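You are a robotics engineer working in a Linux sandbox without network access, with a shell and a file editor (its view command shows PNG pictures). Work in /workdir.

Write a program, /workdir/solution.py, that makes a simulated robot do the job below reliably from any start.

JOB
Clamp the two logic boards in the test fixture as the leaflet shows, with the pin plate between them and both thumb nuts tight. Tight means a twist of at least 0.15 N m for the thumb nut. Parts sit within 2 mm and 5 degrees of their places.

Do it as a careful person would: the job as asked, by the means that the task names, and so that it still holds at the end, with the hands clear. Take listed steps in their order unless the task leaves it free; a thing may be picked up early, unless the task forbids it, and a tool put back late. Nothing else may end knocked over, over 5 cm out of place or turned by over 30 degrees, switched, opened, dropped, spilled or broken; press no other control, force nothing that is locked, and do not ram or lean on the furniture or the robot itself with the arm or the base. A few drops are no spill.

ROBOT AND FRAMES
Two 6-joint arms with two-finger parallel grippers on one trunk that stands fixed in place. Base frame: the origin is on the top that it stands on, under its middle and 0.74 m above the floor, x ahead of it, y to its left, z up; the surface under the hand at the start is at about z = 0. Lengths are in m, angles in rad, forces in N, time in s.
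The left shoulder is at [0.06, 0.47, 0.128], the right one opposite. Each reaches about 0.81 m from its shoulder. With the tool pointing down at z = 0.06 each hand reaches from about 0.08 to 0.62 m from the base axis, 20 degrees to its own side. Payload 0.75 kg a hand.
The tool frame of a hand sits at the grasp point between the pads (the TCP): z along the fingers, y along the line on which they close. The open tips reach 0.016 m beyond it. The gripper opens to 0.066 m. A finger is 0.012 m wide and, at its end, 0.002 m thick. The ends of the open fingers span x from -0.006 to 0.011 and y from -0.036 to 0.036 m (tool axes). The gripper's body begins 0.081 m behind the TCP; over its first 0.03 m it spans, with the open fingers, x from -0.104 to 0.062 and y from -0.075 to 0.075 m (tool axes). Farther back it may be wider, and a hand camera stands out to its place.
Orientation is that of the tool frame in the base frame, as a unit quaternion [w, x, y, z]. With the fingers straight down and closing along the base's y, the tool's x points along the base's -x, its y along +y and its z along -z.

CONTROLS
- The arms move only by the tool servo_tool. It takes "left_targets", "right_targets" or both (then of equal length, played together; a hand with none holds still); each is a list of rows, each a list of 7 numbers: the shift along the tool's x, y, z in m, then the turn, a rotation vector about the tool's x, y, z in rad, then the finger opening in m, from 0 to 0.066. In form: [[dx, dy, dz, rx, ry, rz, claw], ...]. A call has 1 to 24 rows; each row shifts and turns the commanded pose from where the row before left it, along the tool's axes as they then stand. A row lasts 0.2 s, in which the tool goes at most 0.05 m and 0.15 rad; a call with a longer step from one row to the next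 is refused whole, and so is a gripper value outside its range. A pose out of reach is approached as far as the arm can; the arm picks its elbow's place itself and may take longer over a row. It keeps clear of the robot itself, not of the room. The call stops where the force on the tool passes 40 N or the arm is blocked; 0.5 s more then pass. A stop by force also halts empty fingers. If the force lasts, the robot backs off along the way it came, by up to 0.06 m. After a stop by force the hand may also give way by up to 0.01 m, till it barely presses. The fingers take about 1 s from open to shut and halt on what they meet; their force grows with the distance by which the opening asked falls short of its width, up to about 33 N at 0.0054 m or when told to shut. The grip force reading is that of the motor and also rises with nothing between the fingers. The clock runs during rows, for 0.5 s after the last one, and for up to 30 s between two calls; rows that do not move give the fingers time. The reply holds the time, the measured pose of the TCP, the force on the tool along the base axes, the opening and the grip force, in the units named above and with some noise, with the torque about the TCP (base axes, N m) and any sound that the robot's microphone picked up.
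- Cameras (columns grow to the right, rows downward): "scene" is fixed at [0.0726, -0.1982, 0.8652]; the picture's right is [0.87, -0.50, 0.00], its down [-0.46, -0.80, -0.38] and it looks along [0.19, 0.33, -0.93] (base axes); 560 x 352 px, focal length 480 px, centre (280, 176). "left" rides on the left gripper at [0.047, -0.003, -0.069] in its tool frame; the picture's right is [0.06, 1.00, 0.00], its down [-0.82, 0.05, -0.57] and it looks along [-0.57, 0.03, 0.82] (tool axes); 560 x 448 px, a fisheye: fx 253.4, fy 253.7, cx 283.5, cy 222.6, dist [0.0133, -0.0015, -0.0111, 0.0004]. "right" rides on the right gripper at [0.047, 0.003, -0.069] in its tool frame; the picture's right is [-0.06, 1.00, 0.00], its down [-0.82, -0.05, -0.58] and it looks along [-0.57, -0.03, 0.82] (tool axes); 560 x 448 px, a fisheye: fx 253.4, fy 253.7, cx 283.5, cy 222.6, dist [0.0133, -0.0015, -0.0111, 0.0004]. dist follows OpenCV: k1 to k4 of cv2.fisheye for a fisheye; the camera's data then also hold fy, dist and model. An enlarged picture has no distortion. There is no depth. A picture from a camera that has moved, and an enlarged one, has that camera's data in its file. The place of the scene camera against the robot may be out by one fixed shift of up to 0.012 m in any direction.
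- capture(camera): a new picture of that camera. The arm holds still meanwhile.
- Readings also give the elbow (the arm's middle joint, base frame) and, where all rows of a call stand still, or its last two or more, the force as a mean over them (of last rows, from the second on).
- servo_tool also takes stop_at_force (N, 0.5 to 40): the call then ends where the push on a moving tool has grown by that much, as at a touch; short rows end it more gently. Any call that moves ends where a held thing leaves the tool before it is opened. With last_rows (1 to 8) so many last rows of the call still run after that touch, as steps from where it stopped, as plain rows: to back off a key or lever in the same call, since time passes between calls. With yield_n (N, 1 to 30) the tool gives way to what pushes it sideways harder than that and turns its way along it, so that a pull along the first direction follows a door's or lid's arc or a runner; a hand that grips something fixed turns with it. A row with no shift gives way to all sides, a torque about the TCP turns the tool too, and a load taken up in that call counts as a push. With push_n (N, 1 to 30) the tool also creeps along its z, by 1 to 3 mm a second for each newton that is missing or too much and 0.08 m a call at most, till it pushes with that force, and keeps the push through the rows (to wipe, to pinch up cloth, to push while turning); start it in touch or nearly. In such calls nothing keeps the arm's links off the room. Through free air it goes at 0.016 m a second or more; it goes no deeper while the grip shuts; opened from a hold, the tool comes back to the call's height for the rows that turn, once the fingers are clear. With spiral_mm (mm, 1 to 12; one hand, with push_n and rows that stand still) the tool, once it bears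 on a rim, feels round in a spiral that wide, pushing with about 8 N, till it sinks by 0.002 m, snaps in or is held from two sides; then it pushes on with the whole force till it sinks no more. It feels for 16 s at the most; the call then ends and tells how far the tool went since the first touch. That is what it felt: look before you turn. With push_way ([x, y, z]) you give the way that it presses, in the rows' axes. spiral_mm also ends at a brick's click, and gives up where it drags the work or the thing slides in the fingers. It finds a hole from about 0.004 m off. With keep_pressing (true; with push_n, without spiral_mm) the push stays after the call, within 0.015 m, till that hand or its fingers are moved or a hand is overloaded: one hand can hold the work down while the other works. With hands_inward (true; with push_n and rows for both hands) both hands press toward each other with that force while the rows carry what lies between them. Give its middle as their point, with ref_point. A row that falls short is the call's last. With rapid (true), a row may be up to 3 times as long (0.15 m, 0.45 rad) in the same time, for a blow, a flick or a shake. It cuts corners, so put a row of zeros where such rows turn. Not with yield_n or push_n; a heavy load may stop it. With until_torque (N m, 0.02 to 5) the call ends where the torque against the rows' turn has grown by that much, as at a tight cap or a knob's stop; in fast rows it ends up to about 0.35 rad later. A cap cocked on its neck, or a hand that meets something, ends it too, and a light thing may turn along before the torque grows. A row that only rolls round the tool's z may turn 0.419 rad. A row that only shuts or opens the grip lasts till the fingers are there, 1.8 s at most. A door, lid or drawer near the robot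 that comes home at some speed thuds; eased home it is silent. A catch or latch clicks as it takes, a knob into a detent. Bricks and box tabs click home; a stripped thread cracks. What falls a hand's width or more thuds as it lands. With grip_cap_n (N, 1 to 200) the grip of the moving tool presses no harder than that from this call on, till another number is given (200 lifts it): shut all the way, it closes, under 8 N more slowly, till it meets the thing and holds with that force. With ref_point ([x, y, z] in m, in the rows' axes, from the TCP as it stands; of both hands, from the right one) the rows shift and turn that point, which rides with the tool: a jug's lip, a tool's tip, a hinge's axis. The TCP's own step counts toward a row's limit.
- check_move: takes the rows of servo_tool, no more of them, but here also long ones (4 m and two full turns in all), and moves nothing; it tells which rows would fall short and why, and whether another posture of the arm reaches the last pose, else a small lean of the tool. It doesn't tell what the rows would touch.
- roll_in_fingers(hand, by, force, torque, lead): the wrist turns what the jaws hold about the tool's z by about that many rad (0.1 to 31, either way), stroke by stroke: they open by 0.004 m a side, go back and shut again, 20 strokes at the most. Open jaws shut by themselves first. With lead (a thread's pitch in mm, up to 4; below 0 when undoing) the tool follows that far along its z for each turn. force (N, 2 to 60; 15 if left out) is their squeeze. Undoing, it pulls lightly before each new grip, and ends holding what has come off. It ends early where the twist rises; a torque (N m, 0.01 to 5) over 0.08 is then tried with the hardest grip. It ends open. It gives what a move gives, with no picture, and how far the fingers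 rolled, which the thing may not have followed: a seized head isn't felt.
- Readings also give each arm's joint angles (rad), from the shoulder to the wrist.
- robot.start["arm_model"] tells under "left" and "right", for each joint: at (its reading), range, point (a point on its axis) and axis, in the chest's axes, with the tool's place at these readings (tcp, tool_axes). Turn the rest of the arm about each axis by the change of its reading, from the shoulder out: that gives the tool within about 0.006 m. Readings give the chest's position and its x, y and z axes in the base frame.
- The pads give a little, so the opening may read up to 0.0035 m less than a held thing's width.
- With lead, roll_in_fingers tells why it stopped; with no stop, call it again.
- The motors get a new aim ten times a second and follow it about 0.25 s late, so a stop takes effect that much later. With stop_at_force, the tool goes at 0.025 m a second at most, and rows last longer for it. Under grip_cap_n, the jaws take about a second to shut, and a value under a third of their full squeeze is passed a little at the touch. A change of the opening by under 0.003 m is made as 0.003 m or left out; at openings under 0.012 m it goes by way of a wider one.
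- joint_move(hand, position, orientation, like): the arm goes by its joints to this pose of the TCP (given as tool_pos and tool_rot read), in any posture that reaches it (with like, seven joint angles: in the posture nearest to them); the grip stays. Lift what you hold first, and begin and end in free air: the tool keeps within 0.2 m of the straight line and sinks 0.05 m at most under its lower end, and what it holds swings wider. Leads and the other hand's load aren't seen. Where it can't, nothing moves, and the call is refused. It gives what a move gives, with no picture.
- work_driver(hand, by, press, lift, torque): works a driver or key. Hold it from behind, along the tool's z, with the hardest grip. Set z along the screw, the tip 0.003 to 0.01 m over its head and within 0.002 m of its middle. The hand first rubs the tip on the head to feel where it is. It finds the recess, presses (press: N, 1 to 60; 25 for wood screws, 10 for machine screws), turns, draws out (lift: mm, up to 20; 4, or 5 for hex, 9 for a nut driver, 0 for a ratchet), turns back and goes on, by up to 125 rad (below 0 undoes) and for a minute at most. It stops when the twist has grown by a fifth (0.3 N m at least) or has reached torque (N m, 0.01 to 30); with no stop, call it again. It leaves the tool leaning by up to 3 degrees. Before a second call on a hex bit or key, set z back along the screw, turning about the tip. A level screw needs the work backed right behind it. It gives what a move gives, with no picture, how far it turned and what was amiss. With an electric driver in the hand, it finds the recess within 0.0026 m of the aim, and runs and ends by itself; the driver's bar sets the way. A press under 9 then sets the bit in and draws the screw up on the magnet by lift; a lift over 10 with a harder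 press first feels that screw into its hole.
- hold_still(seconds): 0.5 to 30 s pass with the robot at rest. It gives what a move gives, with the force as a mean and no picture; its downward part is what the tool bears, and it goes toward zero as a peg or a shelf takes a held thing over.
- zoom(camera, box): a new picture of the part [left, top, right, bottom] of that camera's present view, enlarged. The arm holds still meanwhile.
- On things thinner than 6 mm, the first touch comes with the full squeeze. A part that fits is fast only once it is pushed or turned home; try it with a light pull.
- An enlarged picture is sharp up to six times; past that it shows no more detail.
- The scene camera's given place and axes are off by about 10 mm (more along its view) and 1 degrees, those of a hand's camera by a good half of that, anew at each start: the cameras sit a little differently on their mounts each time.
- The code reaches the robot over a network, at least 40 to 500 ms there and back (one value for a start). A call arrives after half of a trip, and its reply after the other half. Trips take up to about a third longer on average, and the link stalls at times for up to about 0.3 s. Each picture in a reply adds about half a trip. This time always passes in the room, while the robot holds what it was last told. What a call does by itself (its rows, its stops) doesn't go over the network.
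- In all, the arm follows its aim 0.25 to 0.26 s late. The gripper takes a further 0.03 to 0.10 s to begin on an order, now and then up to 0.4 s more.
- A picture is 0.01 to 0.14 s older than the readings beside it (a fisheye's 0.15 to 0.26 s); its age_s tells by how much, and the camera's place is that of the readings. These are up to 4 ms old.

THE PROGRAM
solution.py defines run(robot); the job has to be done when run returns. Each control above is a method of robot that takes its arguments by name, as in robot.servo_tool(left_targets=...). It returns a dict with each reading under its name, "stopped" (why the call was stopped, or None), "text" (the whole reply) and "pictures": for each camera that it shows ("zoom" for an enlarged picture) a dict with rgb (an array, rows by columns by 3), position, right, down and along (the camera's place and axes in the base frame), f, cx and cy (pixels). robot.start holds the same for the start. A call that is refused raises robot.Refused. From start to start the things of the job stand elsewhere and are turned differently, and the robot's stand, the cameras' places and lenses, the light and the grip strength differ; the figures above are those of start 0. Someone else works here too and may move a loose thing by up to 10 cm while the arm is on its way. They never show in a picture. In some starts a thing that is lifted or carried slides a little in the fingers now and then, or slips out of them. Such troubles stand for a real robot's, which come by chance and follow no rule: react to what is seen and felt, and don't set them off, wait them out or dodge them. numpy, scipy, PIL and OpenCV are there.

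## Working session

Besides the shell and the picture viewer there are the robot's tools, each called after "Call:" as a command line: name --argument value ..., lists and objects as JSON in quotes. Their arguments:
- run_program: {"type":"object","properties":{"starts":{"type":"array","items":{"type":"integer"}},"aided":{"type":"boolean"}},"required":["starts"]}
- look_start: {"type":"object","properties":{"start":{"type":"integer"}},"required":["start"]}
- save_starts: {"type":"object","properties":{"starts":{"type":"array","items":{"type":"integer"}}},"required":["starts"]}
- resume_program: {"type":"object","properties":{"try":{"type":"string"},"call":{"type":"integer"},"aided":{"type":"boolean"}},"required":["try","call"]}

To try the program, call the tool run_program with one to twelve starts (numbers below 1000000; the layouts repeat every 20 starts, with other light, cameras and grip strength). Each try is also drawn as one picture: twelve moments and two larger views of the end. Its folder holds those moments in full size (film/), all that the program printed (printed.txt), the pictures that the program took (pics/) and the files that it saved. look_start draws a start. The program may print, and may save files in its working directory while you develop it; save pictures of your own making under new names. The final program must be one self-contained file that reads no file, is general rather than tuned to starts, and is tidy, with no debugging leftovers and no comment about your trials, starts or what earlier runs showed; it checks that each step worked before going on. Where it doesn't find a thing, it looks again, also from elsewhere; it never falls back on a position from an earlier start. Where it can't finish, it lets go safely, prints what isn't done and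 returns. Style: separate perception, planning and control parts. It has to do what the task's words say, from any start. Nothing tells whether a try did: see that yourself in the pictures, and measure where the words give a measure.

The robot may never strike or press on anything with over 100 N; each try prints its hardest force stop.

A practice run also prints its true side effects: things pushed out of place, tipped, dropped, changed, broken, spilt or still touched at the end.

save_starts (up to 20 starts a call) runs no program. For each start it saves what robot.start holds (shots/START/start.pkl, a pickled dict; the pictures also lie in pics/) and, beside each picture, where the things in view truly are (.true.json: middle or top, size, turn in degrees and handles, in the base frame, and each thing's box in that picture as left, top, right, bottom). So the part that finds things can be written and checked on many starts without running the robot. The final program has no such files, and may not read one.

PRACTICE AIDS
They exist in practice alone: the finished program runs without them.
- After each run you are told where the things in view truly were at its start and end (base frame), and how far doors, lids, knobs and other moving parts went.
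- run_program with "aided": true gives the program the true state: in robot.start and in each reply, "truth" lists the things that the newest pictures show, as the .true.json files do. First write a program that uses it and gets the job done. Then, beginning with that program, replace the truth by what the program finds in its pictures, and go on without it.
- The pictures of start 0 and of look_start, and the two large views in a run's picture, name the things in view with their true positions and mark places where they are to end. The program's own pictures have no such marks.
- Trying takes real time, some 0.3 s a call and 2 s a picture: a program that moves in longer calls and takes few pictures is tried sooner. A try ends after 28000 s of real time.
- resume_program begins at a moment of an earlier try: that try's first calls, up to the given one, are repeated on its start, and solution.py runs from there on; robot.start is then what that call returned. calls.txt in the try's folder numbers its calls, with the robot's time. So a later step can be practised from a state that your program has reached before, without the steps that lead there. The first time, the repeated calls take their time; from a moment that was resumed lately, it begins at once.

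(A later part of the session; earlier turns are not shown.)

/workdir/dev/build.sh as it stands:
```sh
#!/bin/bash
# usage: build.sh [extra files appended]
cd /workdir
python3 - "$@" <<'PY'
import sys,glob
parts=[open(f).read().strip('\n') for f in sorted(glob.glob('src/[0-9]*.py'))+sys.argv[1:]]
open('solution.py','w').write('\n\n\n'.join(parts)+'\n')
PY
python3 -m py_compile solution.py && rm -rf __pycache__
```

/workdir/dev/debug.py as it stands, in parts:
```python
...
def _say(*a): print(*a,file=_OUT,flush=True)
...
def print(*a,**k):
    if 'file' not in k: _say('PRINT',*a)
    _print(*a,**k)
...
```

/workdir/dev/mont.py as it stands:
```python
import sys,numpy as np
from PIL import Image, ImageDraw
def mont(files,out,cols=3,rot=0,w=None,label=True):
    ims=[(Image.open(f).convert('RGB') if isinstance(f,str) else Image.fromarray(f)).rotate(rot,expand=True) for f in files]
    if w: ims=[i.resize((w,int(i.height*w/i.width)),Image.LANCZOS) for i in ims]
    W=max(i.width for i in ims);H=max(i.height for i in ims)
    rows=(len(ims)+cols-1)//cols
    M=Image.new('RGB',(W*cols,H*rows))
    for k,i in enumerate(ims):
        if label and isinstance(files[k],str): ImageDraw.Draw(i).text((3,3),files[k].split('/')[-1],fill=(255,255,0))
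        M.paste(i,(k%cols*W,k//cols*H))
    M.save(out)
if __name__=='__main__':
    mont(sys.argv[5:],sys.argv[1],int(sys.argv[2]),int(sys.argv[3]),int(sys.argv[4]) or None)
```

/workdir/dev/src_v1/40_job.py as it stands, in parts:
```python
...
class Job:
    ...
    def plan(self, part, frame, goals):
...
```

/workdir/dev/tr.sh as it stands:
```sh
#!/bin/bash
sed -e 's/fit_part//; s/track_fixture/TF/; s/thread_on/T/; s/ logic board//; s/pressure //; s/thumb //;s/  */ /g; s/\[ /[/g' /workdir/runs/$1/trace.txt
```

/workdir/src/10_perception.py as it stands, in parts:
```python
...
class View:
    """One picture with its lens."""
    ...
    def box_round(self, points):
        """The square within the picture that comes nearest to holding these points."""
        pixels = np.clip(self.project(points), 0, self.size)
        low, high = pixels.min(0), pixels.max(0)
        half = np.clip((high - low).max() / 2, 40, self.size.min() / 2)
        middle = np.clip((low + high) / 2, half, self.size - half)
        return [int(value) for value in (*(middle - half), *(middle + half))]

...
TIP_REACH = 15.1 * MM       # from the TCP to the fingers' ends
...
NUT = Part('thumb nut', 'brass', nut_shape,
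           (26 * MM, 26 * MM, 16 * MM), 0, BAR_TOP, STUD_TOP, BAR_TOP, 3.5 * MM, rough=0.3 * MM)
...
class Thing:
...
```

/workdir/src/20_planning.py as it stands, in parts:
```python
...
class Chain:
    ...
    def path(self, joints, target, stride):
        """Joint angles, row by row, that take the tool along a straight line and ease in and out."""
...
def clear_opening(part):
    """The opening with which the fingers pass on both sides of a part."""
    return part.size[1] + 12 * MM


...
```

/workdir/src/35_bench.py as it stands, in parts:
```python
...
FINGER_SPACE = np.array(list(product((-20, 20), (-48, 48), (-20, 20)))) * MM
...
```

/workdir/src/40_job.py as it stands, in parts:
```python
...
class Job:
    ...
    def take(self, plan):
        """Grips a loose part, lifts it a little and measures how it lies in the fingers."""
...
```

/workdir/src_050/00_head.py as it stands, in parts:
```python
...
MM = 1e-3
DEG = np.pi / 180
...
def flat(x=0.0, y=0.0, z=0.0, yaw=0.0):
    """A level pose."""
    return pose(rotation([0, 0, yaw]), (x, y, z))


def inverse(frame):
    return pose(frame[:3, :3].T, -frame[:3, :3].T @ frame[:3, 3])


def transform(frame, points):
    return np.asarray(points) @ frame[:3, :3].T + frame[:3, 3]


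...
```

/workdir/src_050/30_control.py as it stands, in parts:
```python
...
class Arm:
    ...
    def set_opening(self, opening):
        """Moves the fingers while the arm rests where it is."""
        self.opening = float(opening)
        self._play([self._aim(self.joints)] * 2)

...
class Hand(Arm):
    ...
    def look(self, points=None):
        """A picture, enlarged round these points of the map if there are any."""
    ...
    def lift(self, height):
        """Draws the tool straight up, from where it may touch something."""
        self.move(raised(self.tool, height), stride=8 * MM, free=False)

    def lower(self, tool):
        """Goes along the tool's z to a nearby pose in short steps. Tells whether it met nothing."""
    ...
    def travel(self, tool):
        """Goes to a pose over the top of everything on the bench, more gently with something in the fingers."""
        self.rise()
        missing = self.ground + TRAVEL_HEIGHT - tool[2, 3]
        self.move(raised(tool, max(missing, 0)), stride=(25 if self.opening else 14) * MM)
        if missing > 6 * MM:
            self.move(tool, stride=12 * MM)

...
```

```bash
cd /workdir && dev/tr.sh 051_start5 | awk '/INJECT upright/{f=1} f' | grep -v -E "settle step|travel|opening|rise step" | sed 's/approach\///; s/identify\///; s/find_nut\///; s/find_part: //' | cut -c1-130 | head -120
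```

```text
INJECT upright at -30 46
[234] hold_still {'seconds': 1} -> [] [[0.2471, 0.0555, 0.1001], [0.2, -1.3, 0.4], [0.05, 0.01, 0.0], 0.036, [1.133, 0.368, 0.0, 1
[235] l lift step [0. 0. 30.] miss [-0.4 -0.3 -0.6] F [0.6 -0.3 -1.9] p -2.1 w 36.0
PRINT nut: INJECTED upright at -30 46
 #93 pic92@239 search/nut [-2.8 10.2 -2.8 11.4 -10.4 -0.1] n=41 share=0.24
 #94 pic93@240 search/nut [2.2 0.1 -18.9 -1.1 7. 0.1] n=147 share=0.88
 #95 pic93@240 search/nut D [2.3 0.2 -10.8 0. 0.6 -0. ] n=124 share=0.86
 #96 pic94@241 search/nut [26.5 -13.6 -27.2 -30. 8.3 -2.1] n=42 share=0.25
 #97 pic95@242 search/nut [6. -5.3 -9.6 -11.1 16.3 0. ] n=43 share=0.26
 #98 pic96@245 nut [-0.1 -1.1 -11.9 2.6 -2.6 -0. ] n=109 share=0.76
 #99 pic96@245 nut D [-0.3 -1.1 -5.7 0.2 -0.1 -0. ] n=124 share=0.86
 #100 pic97@247 nut [2.1 -0.8 0.5 -3.1 -9. 0. ] n=118 share=0.70
 #101 pic97@247 nut D [1.7 -0.2 6.6 -1.2 -2. 0. ] n=140 share=0.83
 #102 pic98@249 roll_over/take/follow: nut D [-0.4 1.9 2. -0.8 -0.1 0.1] n=136 share=0.81
 -- nut in fixture [-27.7 72.3 -1.8] tilt [-0.8 -1.8] | in hand [1.3 -0.7 41.2]
[250] l roll_over/take/straddle/lower step [1.5 1.6 -3.2] miss [-0.4 0.3 0. ] F [1.2 -3.4 -0.6] p -1.7 w 37.8
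[251] l roll_over/take/straddle/lower step [0.5 -0.3 -3.3] miss [-0.2 0.3 0.4] F [-0.5 0.2 1.3] p 0.2 w 37.8
[252] l roll_over/take/straddle/lower step [0.3 -0.4 -3.6] miss [-0.3 0.3 -0.1] F [0.4 -0.3 0.9] p -0.2 w 37.8
[253] l roll_over/take/straddle/lower step [0.4 -0.3 -3.2] miss [-0.3 0.5 -0.9] F [0.4 0.3 1. ] p -0.1 w 37.8
[254] l roll_over/take/straddle/lower step [0.4 -0.6 -2.3] miss [-0.1 0.2 -1.1] F [0.3 -0.5 0.4] p -0.7 w 37.8
[255] l roll_over/take/straddle/lower step [0.2 -0.2 -2.2] miss [-0.1 -0.4 -1.1] F [1. -0.7 0.5] p -0.6 w 37.8
[259] l roll_over/take/lift step [0. 0. 15.] miss [0.3 -0.3 -0.5] F [0.6 -0.1 -1.2] p -2.3 w 24.1
 #103 pic99@260 roll_over/take/follow: nut D [0.7 0.8 1.7 0.1 0.2 0. ] n=106 share=0.91
 -- nut in fixture [-27.7 73.5 14.5] tilt [-0.6 -1.9] | in hand [0.7 0.2 16.6]
[264] l roll_over/lower step [-3.4 -0.2 -1.5] miss [0. -1. -1.3] F [3. -1.7 -1.2] p -1.5 w 24.1
[265] l roll_over/lower step [-2.5 1. -1.2] miss [-0.2 -0.3 -1.5] F [2.2 -2.1 -1.8] p -2.1 w 24.1
[266] l roll_over/lower step [-2.3 0.2 -0.9] miss [2. -0.6 0.5] F [1.4 1.2 1.8] p 1.5 w 24.1
[267] l roll_over/lower step [-4.5 0.6 -3. ] miss [3. -0.9 2.2] F [2.9 -1.4 6.6] p 6.3 w 24.1
[269] l roll_over/draw_back/lift step [0. 0. 25.] miss [-0.5 0.4 -1.4] F [-0.1 0.8 -1. ] p -1.3 w 38.1
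PRINT nut: it had fallen over
 #104 pic100@273 nut [0.4 -0.3 -6.4 -8.9 1.6 0.1] n=129 share=0.77
 #105 pic100@273 nut D [0.9 1. -2.9 -1.6 -1.3 -0. ] n=142 share=0.85
 #106 pic101@275 nut [-0.4 -2.6 0.6 -0.6 0.1 0. ] n=112 share=0.67
 #107 pic101@275 nut D [-0.2 -2.5 4.6 -0.6 -0.9 -0.1] n=159 share=0.95
 #108 pic102@277 roll_over/take/follow: nut D [2.8 4.1 0.7 -0. -0.8 -0.1] n=144 share=0.86
 -- nut in fixture [-160.2 43.2 2.5] tilt [0.8 -1.5] | in hand [16.3 5.2 34. ]
[278] l roll_over/take/straddle/lower step [-0.6 11. -10.8] miss [1.1 0.7 1. ] F [0.2 0.7 0.3] p -0.7 w 38.1
[279] l roll_over/take/straddle/lower step [-0.1 -2.2 -3.6] miss [0.4 0.4 0.6] F [0.2 2.1 0.5] p -0.5 w 38.1
[280] l roll_over/take/straddle/lower step [0.6 -2. -3.3] miss [1. 1. 1.] F [-1.2 2.2 -0.2] p -1.2 w 38.1
[281] l roll_over/take/straddle/lower step [0. -2.6 -3.7] miss [0.5 0.6 -0.1] F [-0.2 0.5 1. ] p 0.0 w 38.1
[285] l roll_over/take/lift step [0. 0. 15.] miss [-1.3 0. 0.5] F [-0.3 -0.8 -2.1] p -3.1 w 23.8
 #109 pic103@286 roll_over/take/follow: nut D [-0.6 1.4 -0.7 0.1 -0.6 0. ] n=93 share=0.81
 -- nut in fixture [-162.4 42.5 17.3] tilt [1.2 -1.5] | in hand [5. 0.1 18.8]
[291] l roll_over/lower step [-3.7 1.1 -1.3] miss [1.5 -1. -1.1] F [1.5 -1.2 -0.4] p -0.6 w 23.8
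[292] l roll_over/lower step [-4. 1. -1.4] miss [3.1 -0.3 -1.1] F [1.8 -0.2 -1. ] p -1.2 w 23.8
[293] l roll_over/lower step [-5.5 0.2 -1.4] miss [3. 0.1 -0.4] F [2. -1.9 -1.2] p -1.4 w 23.8
[294] l roll_over/lower step [-5.5 -0.1 -2.1] miss [4.7 0.5 1.7] F [5.2 -3.1 3.5] p 3.3 w 23.8
[295] l roll_over/lower step [-7.2 -0.6 -4.1] miss [6.2 0.5 2.8] F [4.7 0.4 8.5] p 8.3 w 23.8
[297] l roll_over/draw_back/lift step [0. 0. 25.] miss [0.1 0.9 -3.4] F [0.1 -0.3 -2.1] p -2.3 w 37.8
PRINT nut: it had fallen over
 #110 pic104@301 nut [-0.1 -0.5 -6.8 1.7 9.7 0.1] n=129 share=0.77
 #111 pic104@301 nut D [1.2 -1. -3.2 -1.2 1.8 -0. ] n=145 share=0.86
 #112 pic105@303 nut [-0. -2.7 1.2 -0.7 -0.3 0.1] n=113 share=0.67
 #113 pic105@303 nut D [0. -2.6 5.2 -0.6 -0.8 -0. ] n=159 share=0.95
 #114 pic106@305 roll_over/take/follow: nut D [2.6 3.4 0.7 0. -1. -0.5] n=143 share=0.85
 -- nut in fixture [-161. 47. 2.7] tilt [0.7 -1.7] | in hand [15.9 3.1 33.9]
[306] l roll_over/take/straddle/lower step [-2.2 10. -10.7] miss [1.3 0.9 0.4] F [1. 0.8 0.5] p -1.1 w 37.8
[307] l roll_over/take/straddle/lower step [-0.3 -2.5 -3. ] miss [-0.2 2.1 -1.1] F [-1. 1.5 0.9] p -0.7 w 37.8
[308] l roll_over/take/straddle/lower step [1.1 -3.7 -1.5] miss [1.1 0.7 0.5] F [-1.8 0.1 0.1] p -1.5 w 37.8
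[309] l roll_over/take/straddle/lower step [-0.1 -2.2 -3.2] miss [-0.1 0.8 -0.3] F [0. 1.3 0.6] p -1.0 w 37.8
[316] l roll_over/take/lift step [0. 0. 15.] miss [-1. 1.8 -0.5] F [-0.8 0.2 -1.6] p -3.2 w 23.8
 #115 pic107@317 roll_over/take/follow: nut D [-1.2 2.3 -1. 0.3 -0.3 -0. ] n=93 share=0.81
 -- nut in fixture [-166.5 47.1 16.3] tilt [1.2 -1.6] | in hand [5. 0.1 18.5]
[322] l roll_over/lower step [-3.9 0.8 -1. ] miss [0.5 -0.7 -2. ] F [3.5 -1.8 -1.4] p -2.2 w 23.8
[323] l roll_over/lower step [-3. 0.7 -0.5] miss [-0.3 0.2 -3.7] F [3.3 -2.4 -1. ] p -1.8 w 23.8
[324] l roll_over/lower step [-2.2 -0.3 1.2] miss [1.8 -0.2 -1.3] F [4. -0.5 1.4] p 0.6 w 23.8
[325] l roll_over/lower step [-4.2 0.2 -1.2] miss [3.6 0.1 1.3] F [4.9 -2.9 3.5] p 2.7 w 23.8
[326] l roll_over/lower step [-6.1 -0.2 -3.8] miss [5.1 0.4 2.7] F [3.9 -1.2 11.7] p 10.9 w 23.8
[328] l roll_over/draw_back/lift step [0. 0. 25.] miss [-0.4 0.1 -2.5] F [-0.1 -0.4 -1.9] p -2.7 w 37.8
PRINT nut: it had fallen over
 #116 pic108@332 nut [0. -0.5 -6.6 -2.7 9.8 0.2] n=128 share=0.76
 #117 pic108@332 nut D [1.4 -0.2 -2.8 -1.5 1.1 0. ] n=145 share=0.86
 #118 pic109@334 nut [-0.2 -3. 0.7 -1.1 -0.1 -0. ] n=112 share=0.67
 #119 pic109@334 nut D [-0.1 -2.8 4.8 -0.7 -0.9 -0.1] n=156 share=0.93
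 #120 pic110@336 roll_over/take/follow: nut D [2.3 3.6 0.4 -0. -0.8 0.2] n=142 share=0.85
 -- nut in fixture [-161.1 46.1 2.5] tilt [0.7 -1.6] | in hand [14.1 3. 34. ]
[337] l roll_over/take/straddle/lower step [-1.9 8.6 -9.7] miss [0.6 0.8 0.6] F [1.1 0.4 0.2] p -0.9 w 37.8
[338] l roll_over/take/straddle/lower step [0.4 -2.4 -3.2] miss [-0.2 2.3 -0.7] F [-1.1 2. 0.1] p -1.0 w 37.8
[339] l roll_over/take/straddle/lower step [1.2 -3.9 -2. ] miss [1.3 3.3 -0.4] F [-0.3 1.4 -0.4] p -1.5 w 37.8
[340] l roll_over/take/straddle/lower step [-0.3 -4.9 -2.2] miss [-1.1 2.4 -0.2] F [-0.3 1.8 -0.2] p -1.3 w 37.8
[343] l roll_over/take/straddle/lower step [1.3 -1.8 -1.6] miss [1.1 1.1 1.6] F [-0.2 2.1 3.6] p 2.5 w 28.7
[345] l roll_over/take/lift step [0. 0. 15.] miss [-0.5 3.2 -0.9] F [-1.2 -0.9 -2.3] p -3.4 w 23.8
 #121 pic111@346 roll_over/take/follow: nut D [-0.9 1.9 -0.4 0.4 -0.6 -0. ] n=95 share=0.81
 -- nut in fixture [-167.2 46. 16.1] tilt [1.7 -2.1] | in hand [4.4 0. 18.9]
[351] l roll_over/lower step [-3.6 0.9 -1.4] miss [-1.1 -1. -2.4] F [1.1 -1.3 -1.5] p -2.3 w 23.8
[352] l roll_over/lower step [-1.4 1. -0.1] miss [1.3 -0.5 -1.6] F [1.8 -1.4 -0.8] p -1.6 w 23.8
[353] l roll_over/lower step [-3.8 0.4 -0.8] miss [0.5 -1.3 -1.4] F [4.2 -2.5 3. ] p 2.2 w 23.8
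[354] l roll_over/lower step [-3. 1.3 -1.1] miss [2.6 -0.9 0.7] F [4.4 -1.8 4.9] p 4.1 w 23.8
[355] l roll_over/lower step [-5.1 0.8 -3.2] miss [4.5 -0.7 2.5] F [4.8 -1.3 9.1] p 8.3 w 23.8
[357] l roll_over/draw_back/lift step [0. 0. 25.] miss [0.1 0.1 -2.5] F [0.2 -0.8 -1.7] p -2.5 w 37.8
PRINT nut: it had fallen over
 #122 pic112@361 nut [0.2 -0.3 -6.4 -4.7 8.4 0.1] n=131 share=0.78
 #123 pic112@361 nut D [1.5 0.3 -2.8 -1.5 0.6 0. ] n=151 share=0.90
 #124 pic113@363 nut [-0.5 -2. 0.7 -0.9 -0.4 0.1] n=115 share=0.68
 #125 pic113@363 nut D [-0.4 -1.9 4.7 -0.6 -0.8 -0. ] n=159 share=0.95
 #126 pic114@365 roll_over/take/follow: nut D [2.3 3.7 0.6 0. -0.8 -0.5] n=144 share=0.86
 -- nut in fixture [-160. 44. 2.6] tilt [0.8 -1.5] | in hand [14.1 2.9 35.1]
[366] l roll_over/take/straddle/lower step [-1.6 8.7 -9.9] miss [1.9 1.5 1. ] F [0.6 0.5 1.3] p 0.2 w 37.8
[367] l roll_over/take/straddle/lower step [-0.9 -3.3 -3.9] miss [0.7 2.5 -0. ] F [-2.2 1.8 0.3] p -0.8 w 37.8
[368] l roll_over/take/straddle/lower step [0.4 -4.2 -2.9] miss [1. 3.1 0.8] F [-1.1 1.1 -0.1] p -1.2 w 37.8
[369] l roll_over/take/straddle/lower step [0.1 -4.8 -3.7] miss [1.6 1.7 0.8] F [-1. 0.9 -0.2] p -1.3 w 37.8
[373] l roll_over/take/straddle/lower step [-1.2 -2.4 -1.5] miss [1.7 1.5 1.4] F [-0.1 2.9 5.3] p 4.2 w 29.0
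[375] l roll_over/take/lift step [0. 0. 15.] miss [-0.5 2.7 -1.5] F [-0.8 -0.2 -1.6] p -2.7 w 23.8
 #127 pic115@376 roll_over/take/follow: nut D [-0.9 1.8 -1. -0. -0.5 -0. ] n=94 share=0.81
 -- nut in fixture [-165.5 44.1 15.1] tilt [1.3 -1.7] | in hand [4.2 0.1 19. ]
[381] l roll_over/lower step [-4.7 -1. -0.4] miss [-1.1 -1.2 -1.9] F [0.9 -1.2 0. ] p -0.4 w 23.8
[382] l roll_over/lower step [-1.4 1.2 -0.6] miss [1. -0.8 -1. ] F [0.8 -0.8 -0.9] p -1.3 w 23.8
[383] l roll_over/lower step [-3.5 0.7 -1.5] miss [-0.3 -2.6 -0.4] F [0.7 -0.8 -0.4] p -0.8 w 23.8
[384] l roll_over/lower step [-2.2 2.6 -2.2] miss [2.2 -1.7 1. ] F [2.4 -2.9 2.6] p 2.2 w 23.8
[385] l roll_over/lower step [-4.7 1.6 -3.5] miss [3.5 -1.4 2.5] F [5.2 -0.5 8.5] p 8.1 w 23.8
[387] l roll_over/draw_back/lift step [0. 0. 25.] miss [0.4 -0.5 -3.2] F [-0.2 -0.9 -1.2] p -1.6 w 37.8
PRINT nut: it had fallen over
 #128 pic116@391 nut [0.1 0. -5.9 9.3 0.2 0.1] n=126 share=0.75
 #129 pic116@391 nut D [-0. -1.3 -1.9 1. 0.8 -0. ] n=143 share=0.85
 #130 pic117@393 nut [-1.3 -3.8 -0.6 -1. 0.2 -0.1] n=110 share=0.65
 #131 pic117@393 nut D [-1.1 -3.6 3.5 -0.6 -1. -0.1] n=157 share=0.93
 #132 pic118@395 roll_over/take/follow: nut D [2.2 3.1 0.9 -0.4 -1. -1.7] n=145 share=0.86
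 -- nut in fixture [-158.8 43.1 2.5] tilt [0.5 -1.7] | in hand [14.7 2.8 33.7]
[396] l roll_over/take/straddle/lower step [-1.8 9.4 -10. ] miss [2.7 2.3 0.6] F [1.3 1.3 1.2] p -0.6 w 37.8
[397] l roll_over/take/straddle/lower step [-1.8 -3.9 -3.2] miss [-0.3 2. 0.7] F [-0.9 -0.5 0.6] p -1.2 w 37.8
```

```bash
cd /workdir && cat > dev/exp6.py <<'E'
_REPLAY=('051_start5',286)
class _Stop(Exception): pass
def _snap(hand,tag):
    hand.look(transform(hand.tool,FINGER_SPACE*(1.4,.6,1.4)))
    other=hand.robot.zoom(camera='scene',box=_box(hand))
    _say('SNAP',tag,_N[0],'pitch',np.arcsin(hand.tool[2,0])/DEG,hand.tool[:3,3]*1e3,hand.force)
def _box(hand):
    p=hand.robot.start['pictures']['scene'];v=View(p,1);return v.box_round(transform(inverse(v.given),hand.tool[:3,3]+np.array(list(product((-1,1),repeat=3)))*.035))
def _roll_over(s,plan):
    s.take(plan);live=_N[0]>=286
    hand,tool=plan.hand,plan.hand.fixture@plan.goal@plan.grip
    if live: _snap(hand,'taken')
    hand.travel(tool@flat(z=-25*MM))
    if live: _snap(hand,'over')
    hand.lower(tool)
    if live: _snap(hand,'down')
    s.held=None
    hand.set_opening(clear_opening(NUT))
    if live: _snap(hand,'open')
    hand.lift(25*MM)
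    if live: _snap(hand,'lifted');raise _Stop
    s.bench.loose.append(Thing(NUT,flat(*transform(tool,(0,0,TIP_REACH))[:2],hand.ground)))
Job.roll_over=_roll_over
_run2=run
def run(robot):
    try: _run2(robot)
    except _Stop: pass
E
dev/build.sh dev/debug.py dev/topple.py dev/exp6.py; sed -n '284,288p' runs/051_start5/calls.txt
```

```text
284 410.9 s servo_tool
285 413.4 s servo_tool
286 413.6 s zoom
287 415.6 s servo_tool
288 421.2 s servo_tool
```

Call:
resume_program --try "051_start5" --call 286

```text
start 5: the program ran to its end; ended at 459 s after 21 calls; force stops 0; side effects: none; picture: runs/052_start5/film.png
truly, at the start (base frame, m): green logic board middle [0.185, 0.175, 0.016], turned -104.0 degrees; pin plate middle [0.172, -0.12, 0.017], turned -69.0 degrees; blue logic board middle [0.272, -0.125, 0.016], turned -12.0 degrees; pressure bar middle [0.27, 0.195, 0.018], turned -81.0 degrees; thumb nut middle [0.3, 0.06, 0.014], turned 90.0 degrees; thumb nut middle [0.316, -0.035, 0.014], turned 50.0 degrees; test fixture middle [0.205, 0.025, 0.035], turned -90.0 degrees; grey job board middle [0.23, 0.025, 0.007], turned -90.0 degrees; test fixture leaflet middle [0.504, 0.011, 0.133], turned -90.0 degrees
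truly, at the end (base frame, m): green logic board middle [0.205, 0.025, 0.036], turned -90.0 degrees; pin plate middle [0.205, 0.025, 0.041], turned -90.0 degrees; blue logic board middle [0.205, 0.025, 0.045], turned -90.0 degrees; pressure bar middle [0.205, 0.025, 0.052], turned -90.0 degrees; thumb nut middle [0.241, 0.181, 0.014], turned 74.0 degrees; thumb nut middle [0.29, -0.108, 0.019], turned -12.0 degrees; grey job board middle [0.23, 0.025, 0.007], turned -90.0 degrees; test fixture middle [0.205, 0.025, 0.035], turned -90.0 degrees; pencil middle [0.553, -0.369, 0.089], turned -29.0 degrees; pen middle [0.556, -0.4, 0.075], turned 29.0 degrees; test fixture leaflet middle [0.504, 0.011, 0.133], turned -90.0 degrees; marker pen middle [0.583, -0.368, 0.072], turned 17.0 degrees; pen middle [0.579, -0.413, 0.075], turned 91.0 degrees; pencil middle [0.608, -0.4, 0.089], turned 150.0 degrees; pen pot middle [0.581, -0.385, 0.049], turned -90.0 degrees; duct tape middle [0.55, -0.51, 0.024], turned -90.0 degrees
thumb nut: lost sight of the thumb nut
thumb nut: INJECTED leaning at 139 88 352
thumb nut: INJECTED upright at -30 46
thumb nut: it had fallen over
```

```bash
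cd /workdir && grep -A40 "=== live" runs/052_start5/trace.txt | cut -c1-170; python3 - <<'E'
import glob,sys
sys.path.insert(0,'dev')
from mont import mont
fs=sorted(glob.glob('runs/052_start5/pics/*zoom*.png'));print(fs)
mont(fs[0::2]+fs[1::2],'pics/a.png',5,0,330)
E
```

```text
=========== live
  #109 pic103@286 take/follow:fit_part thumb nut D [-0.6  1.4 -0.7  0.1 -0.6  0. ] n=93 share=0.81
  -- thumb nut in fixture [-162.4   42.5   17.3] tilt [ 1.2 -1.5] | in hand [ 5.   0.1 18.8]
SNAP taken 288 pitch -34.13654474384004 [238.2 194.6  39.5] [-0.3 -0.8 -2.1]
[289] l travel/rise step [ 0.   0.  59.4] miss [-1.   0.6 -1.1] F [ 0.8 -0.3 -1.9] p -2.9 w 23.8
[291] l travel step [ 20.8 -18.1   1.1] miss [ 1.7  0.6 -2.3] F [-2.   2.2  0.1] p -0.9 w 23.8
[292] l travel step [ -1.7  -0.6 -60.8] miss [ 1.2 -1.5 -1. ] F [-0.4  0.1  0.9] p 0.0 w 23.8
SNAP over 294 pitch -44.717086696321694 [259.2 175.6  34.8] [-0.4  0.1  0.9]
[295] l lower step [-3.6  1.5 -1.5] miss [ 0.2 -0.5 -2.4] F [ 2.5 -2.  -1.7] p -2.6 w 23.8
[296] l lower step [-2.8  0.5 -0.1] miss [ 0.4  0.2 -2.9] F [ 3.  -2.1 -1.5] p -2.4 w 23.8
[297] l lower step [-2.9 -0.3  0.3] miss [ 2.7 -0.1 -1. ] F [ 4.  -0.8  2.5] p 1.6 w 23.8
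[298] l lower step [-5.2  0.1 -1.5] miss [4.8 0.  1.4] F [ 4.3 -3.1  3.6] p 2.7 w 23.8
[299] l lower step [-7.4 -0.1 -3.9] miss [6.4 0.2 2.5] F [ 5.8 -2.   9.4] p 8.5 w 23.8
SNAP down 301 pitch -44.47163967256139 [251.8 177.1  25.7] [ 5.8 -2.   9.4]
[302] l opening (0.038000000000000006,) -> 37.8 g 0.0 F [ 0.8 -0.2  2.3]
SNAP open 304 pitch -44.62112395203637 [251.1 177.1  25.8] [ 0.8 -0.2  2.3]
[305] l lift step [ 0.  0. 25.] miss [-0.5  0.3 -2.7] F [ 0.3 -0.9 -1.6] p -2.5 w 37.8
SNAP lifted 307 pitch -45.08866463744172 [250.6 177.4  48.1] [ 0.3 -0.9 -1.6]
Traceback (most recent call last):
  File "solution.py", line 1941, in run
    try: _run(_Proxy(robot))
         ~~~~^^^^^^^^^^^^^^^
  File "solution.py", line 1855, in run
    Job(robot).run()
    ~~~~~~~~~~~~~~^^
  File "solution.py", line 1580, in run
    self.persist(self.to_do[0])
    ~~~~~~~~~~~~^^^^^^^^^^^^^^^
  File "solution.py", line 1597, in persist
    return self.mount_part(part) if part.turns else self.mount_nut()
                                                    ~~~~~~~~~~~~~~^^
  File "solution.py", line 1787, in mount_nut
    self.roll_over(plan)
    ~~~~~~~~~~~~~~^^^^^^
  File "solution.py", line 2000, in _roll_over
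    if live: _snap(hand,'lifted');raise _Stop
                                  ^^^^^^^^^^^
<run_path>._Stop

['runs/052_start5/pics/327_zoom.png', 'runs/052_start5/pics/328_zoom.png', 'runs/052_start5/pics/330_zoom.png', 'runs/052_start5/pics/335_zoom.png', 'runs/052_start5/pics/336_zoom.png', 'runs/052_start5/pics/342_zoom.png', 'runs/052_start5/pics/343_zoom.png', 'runs/052_start5/pics/345_zoom.png', 'runs/052_start5/pics/346_zoom.png', 'runs/052_start5/pics/349_zoom.png', 'runs/052_start5/pics/350_zoom.png']
```

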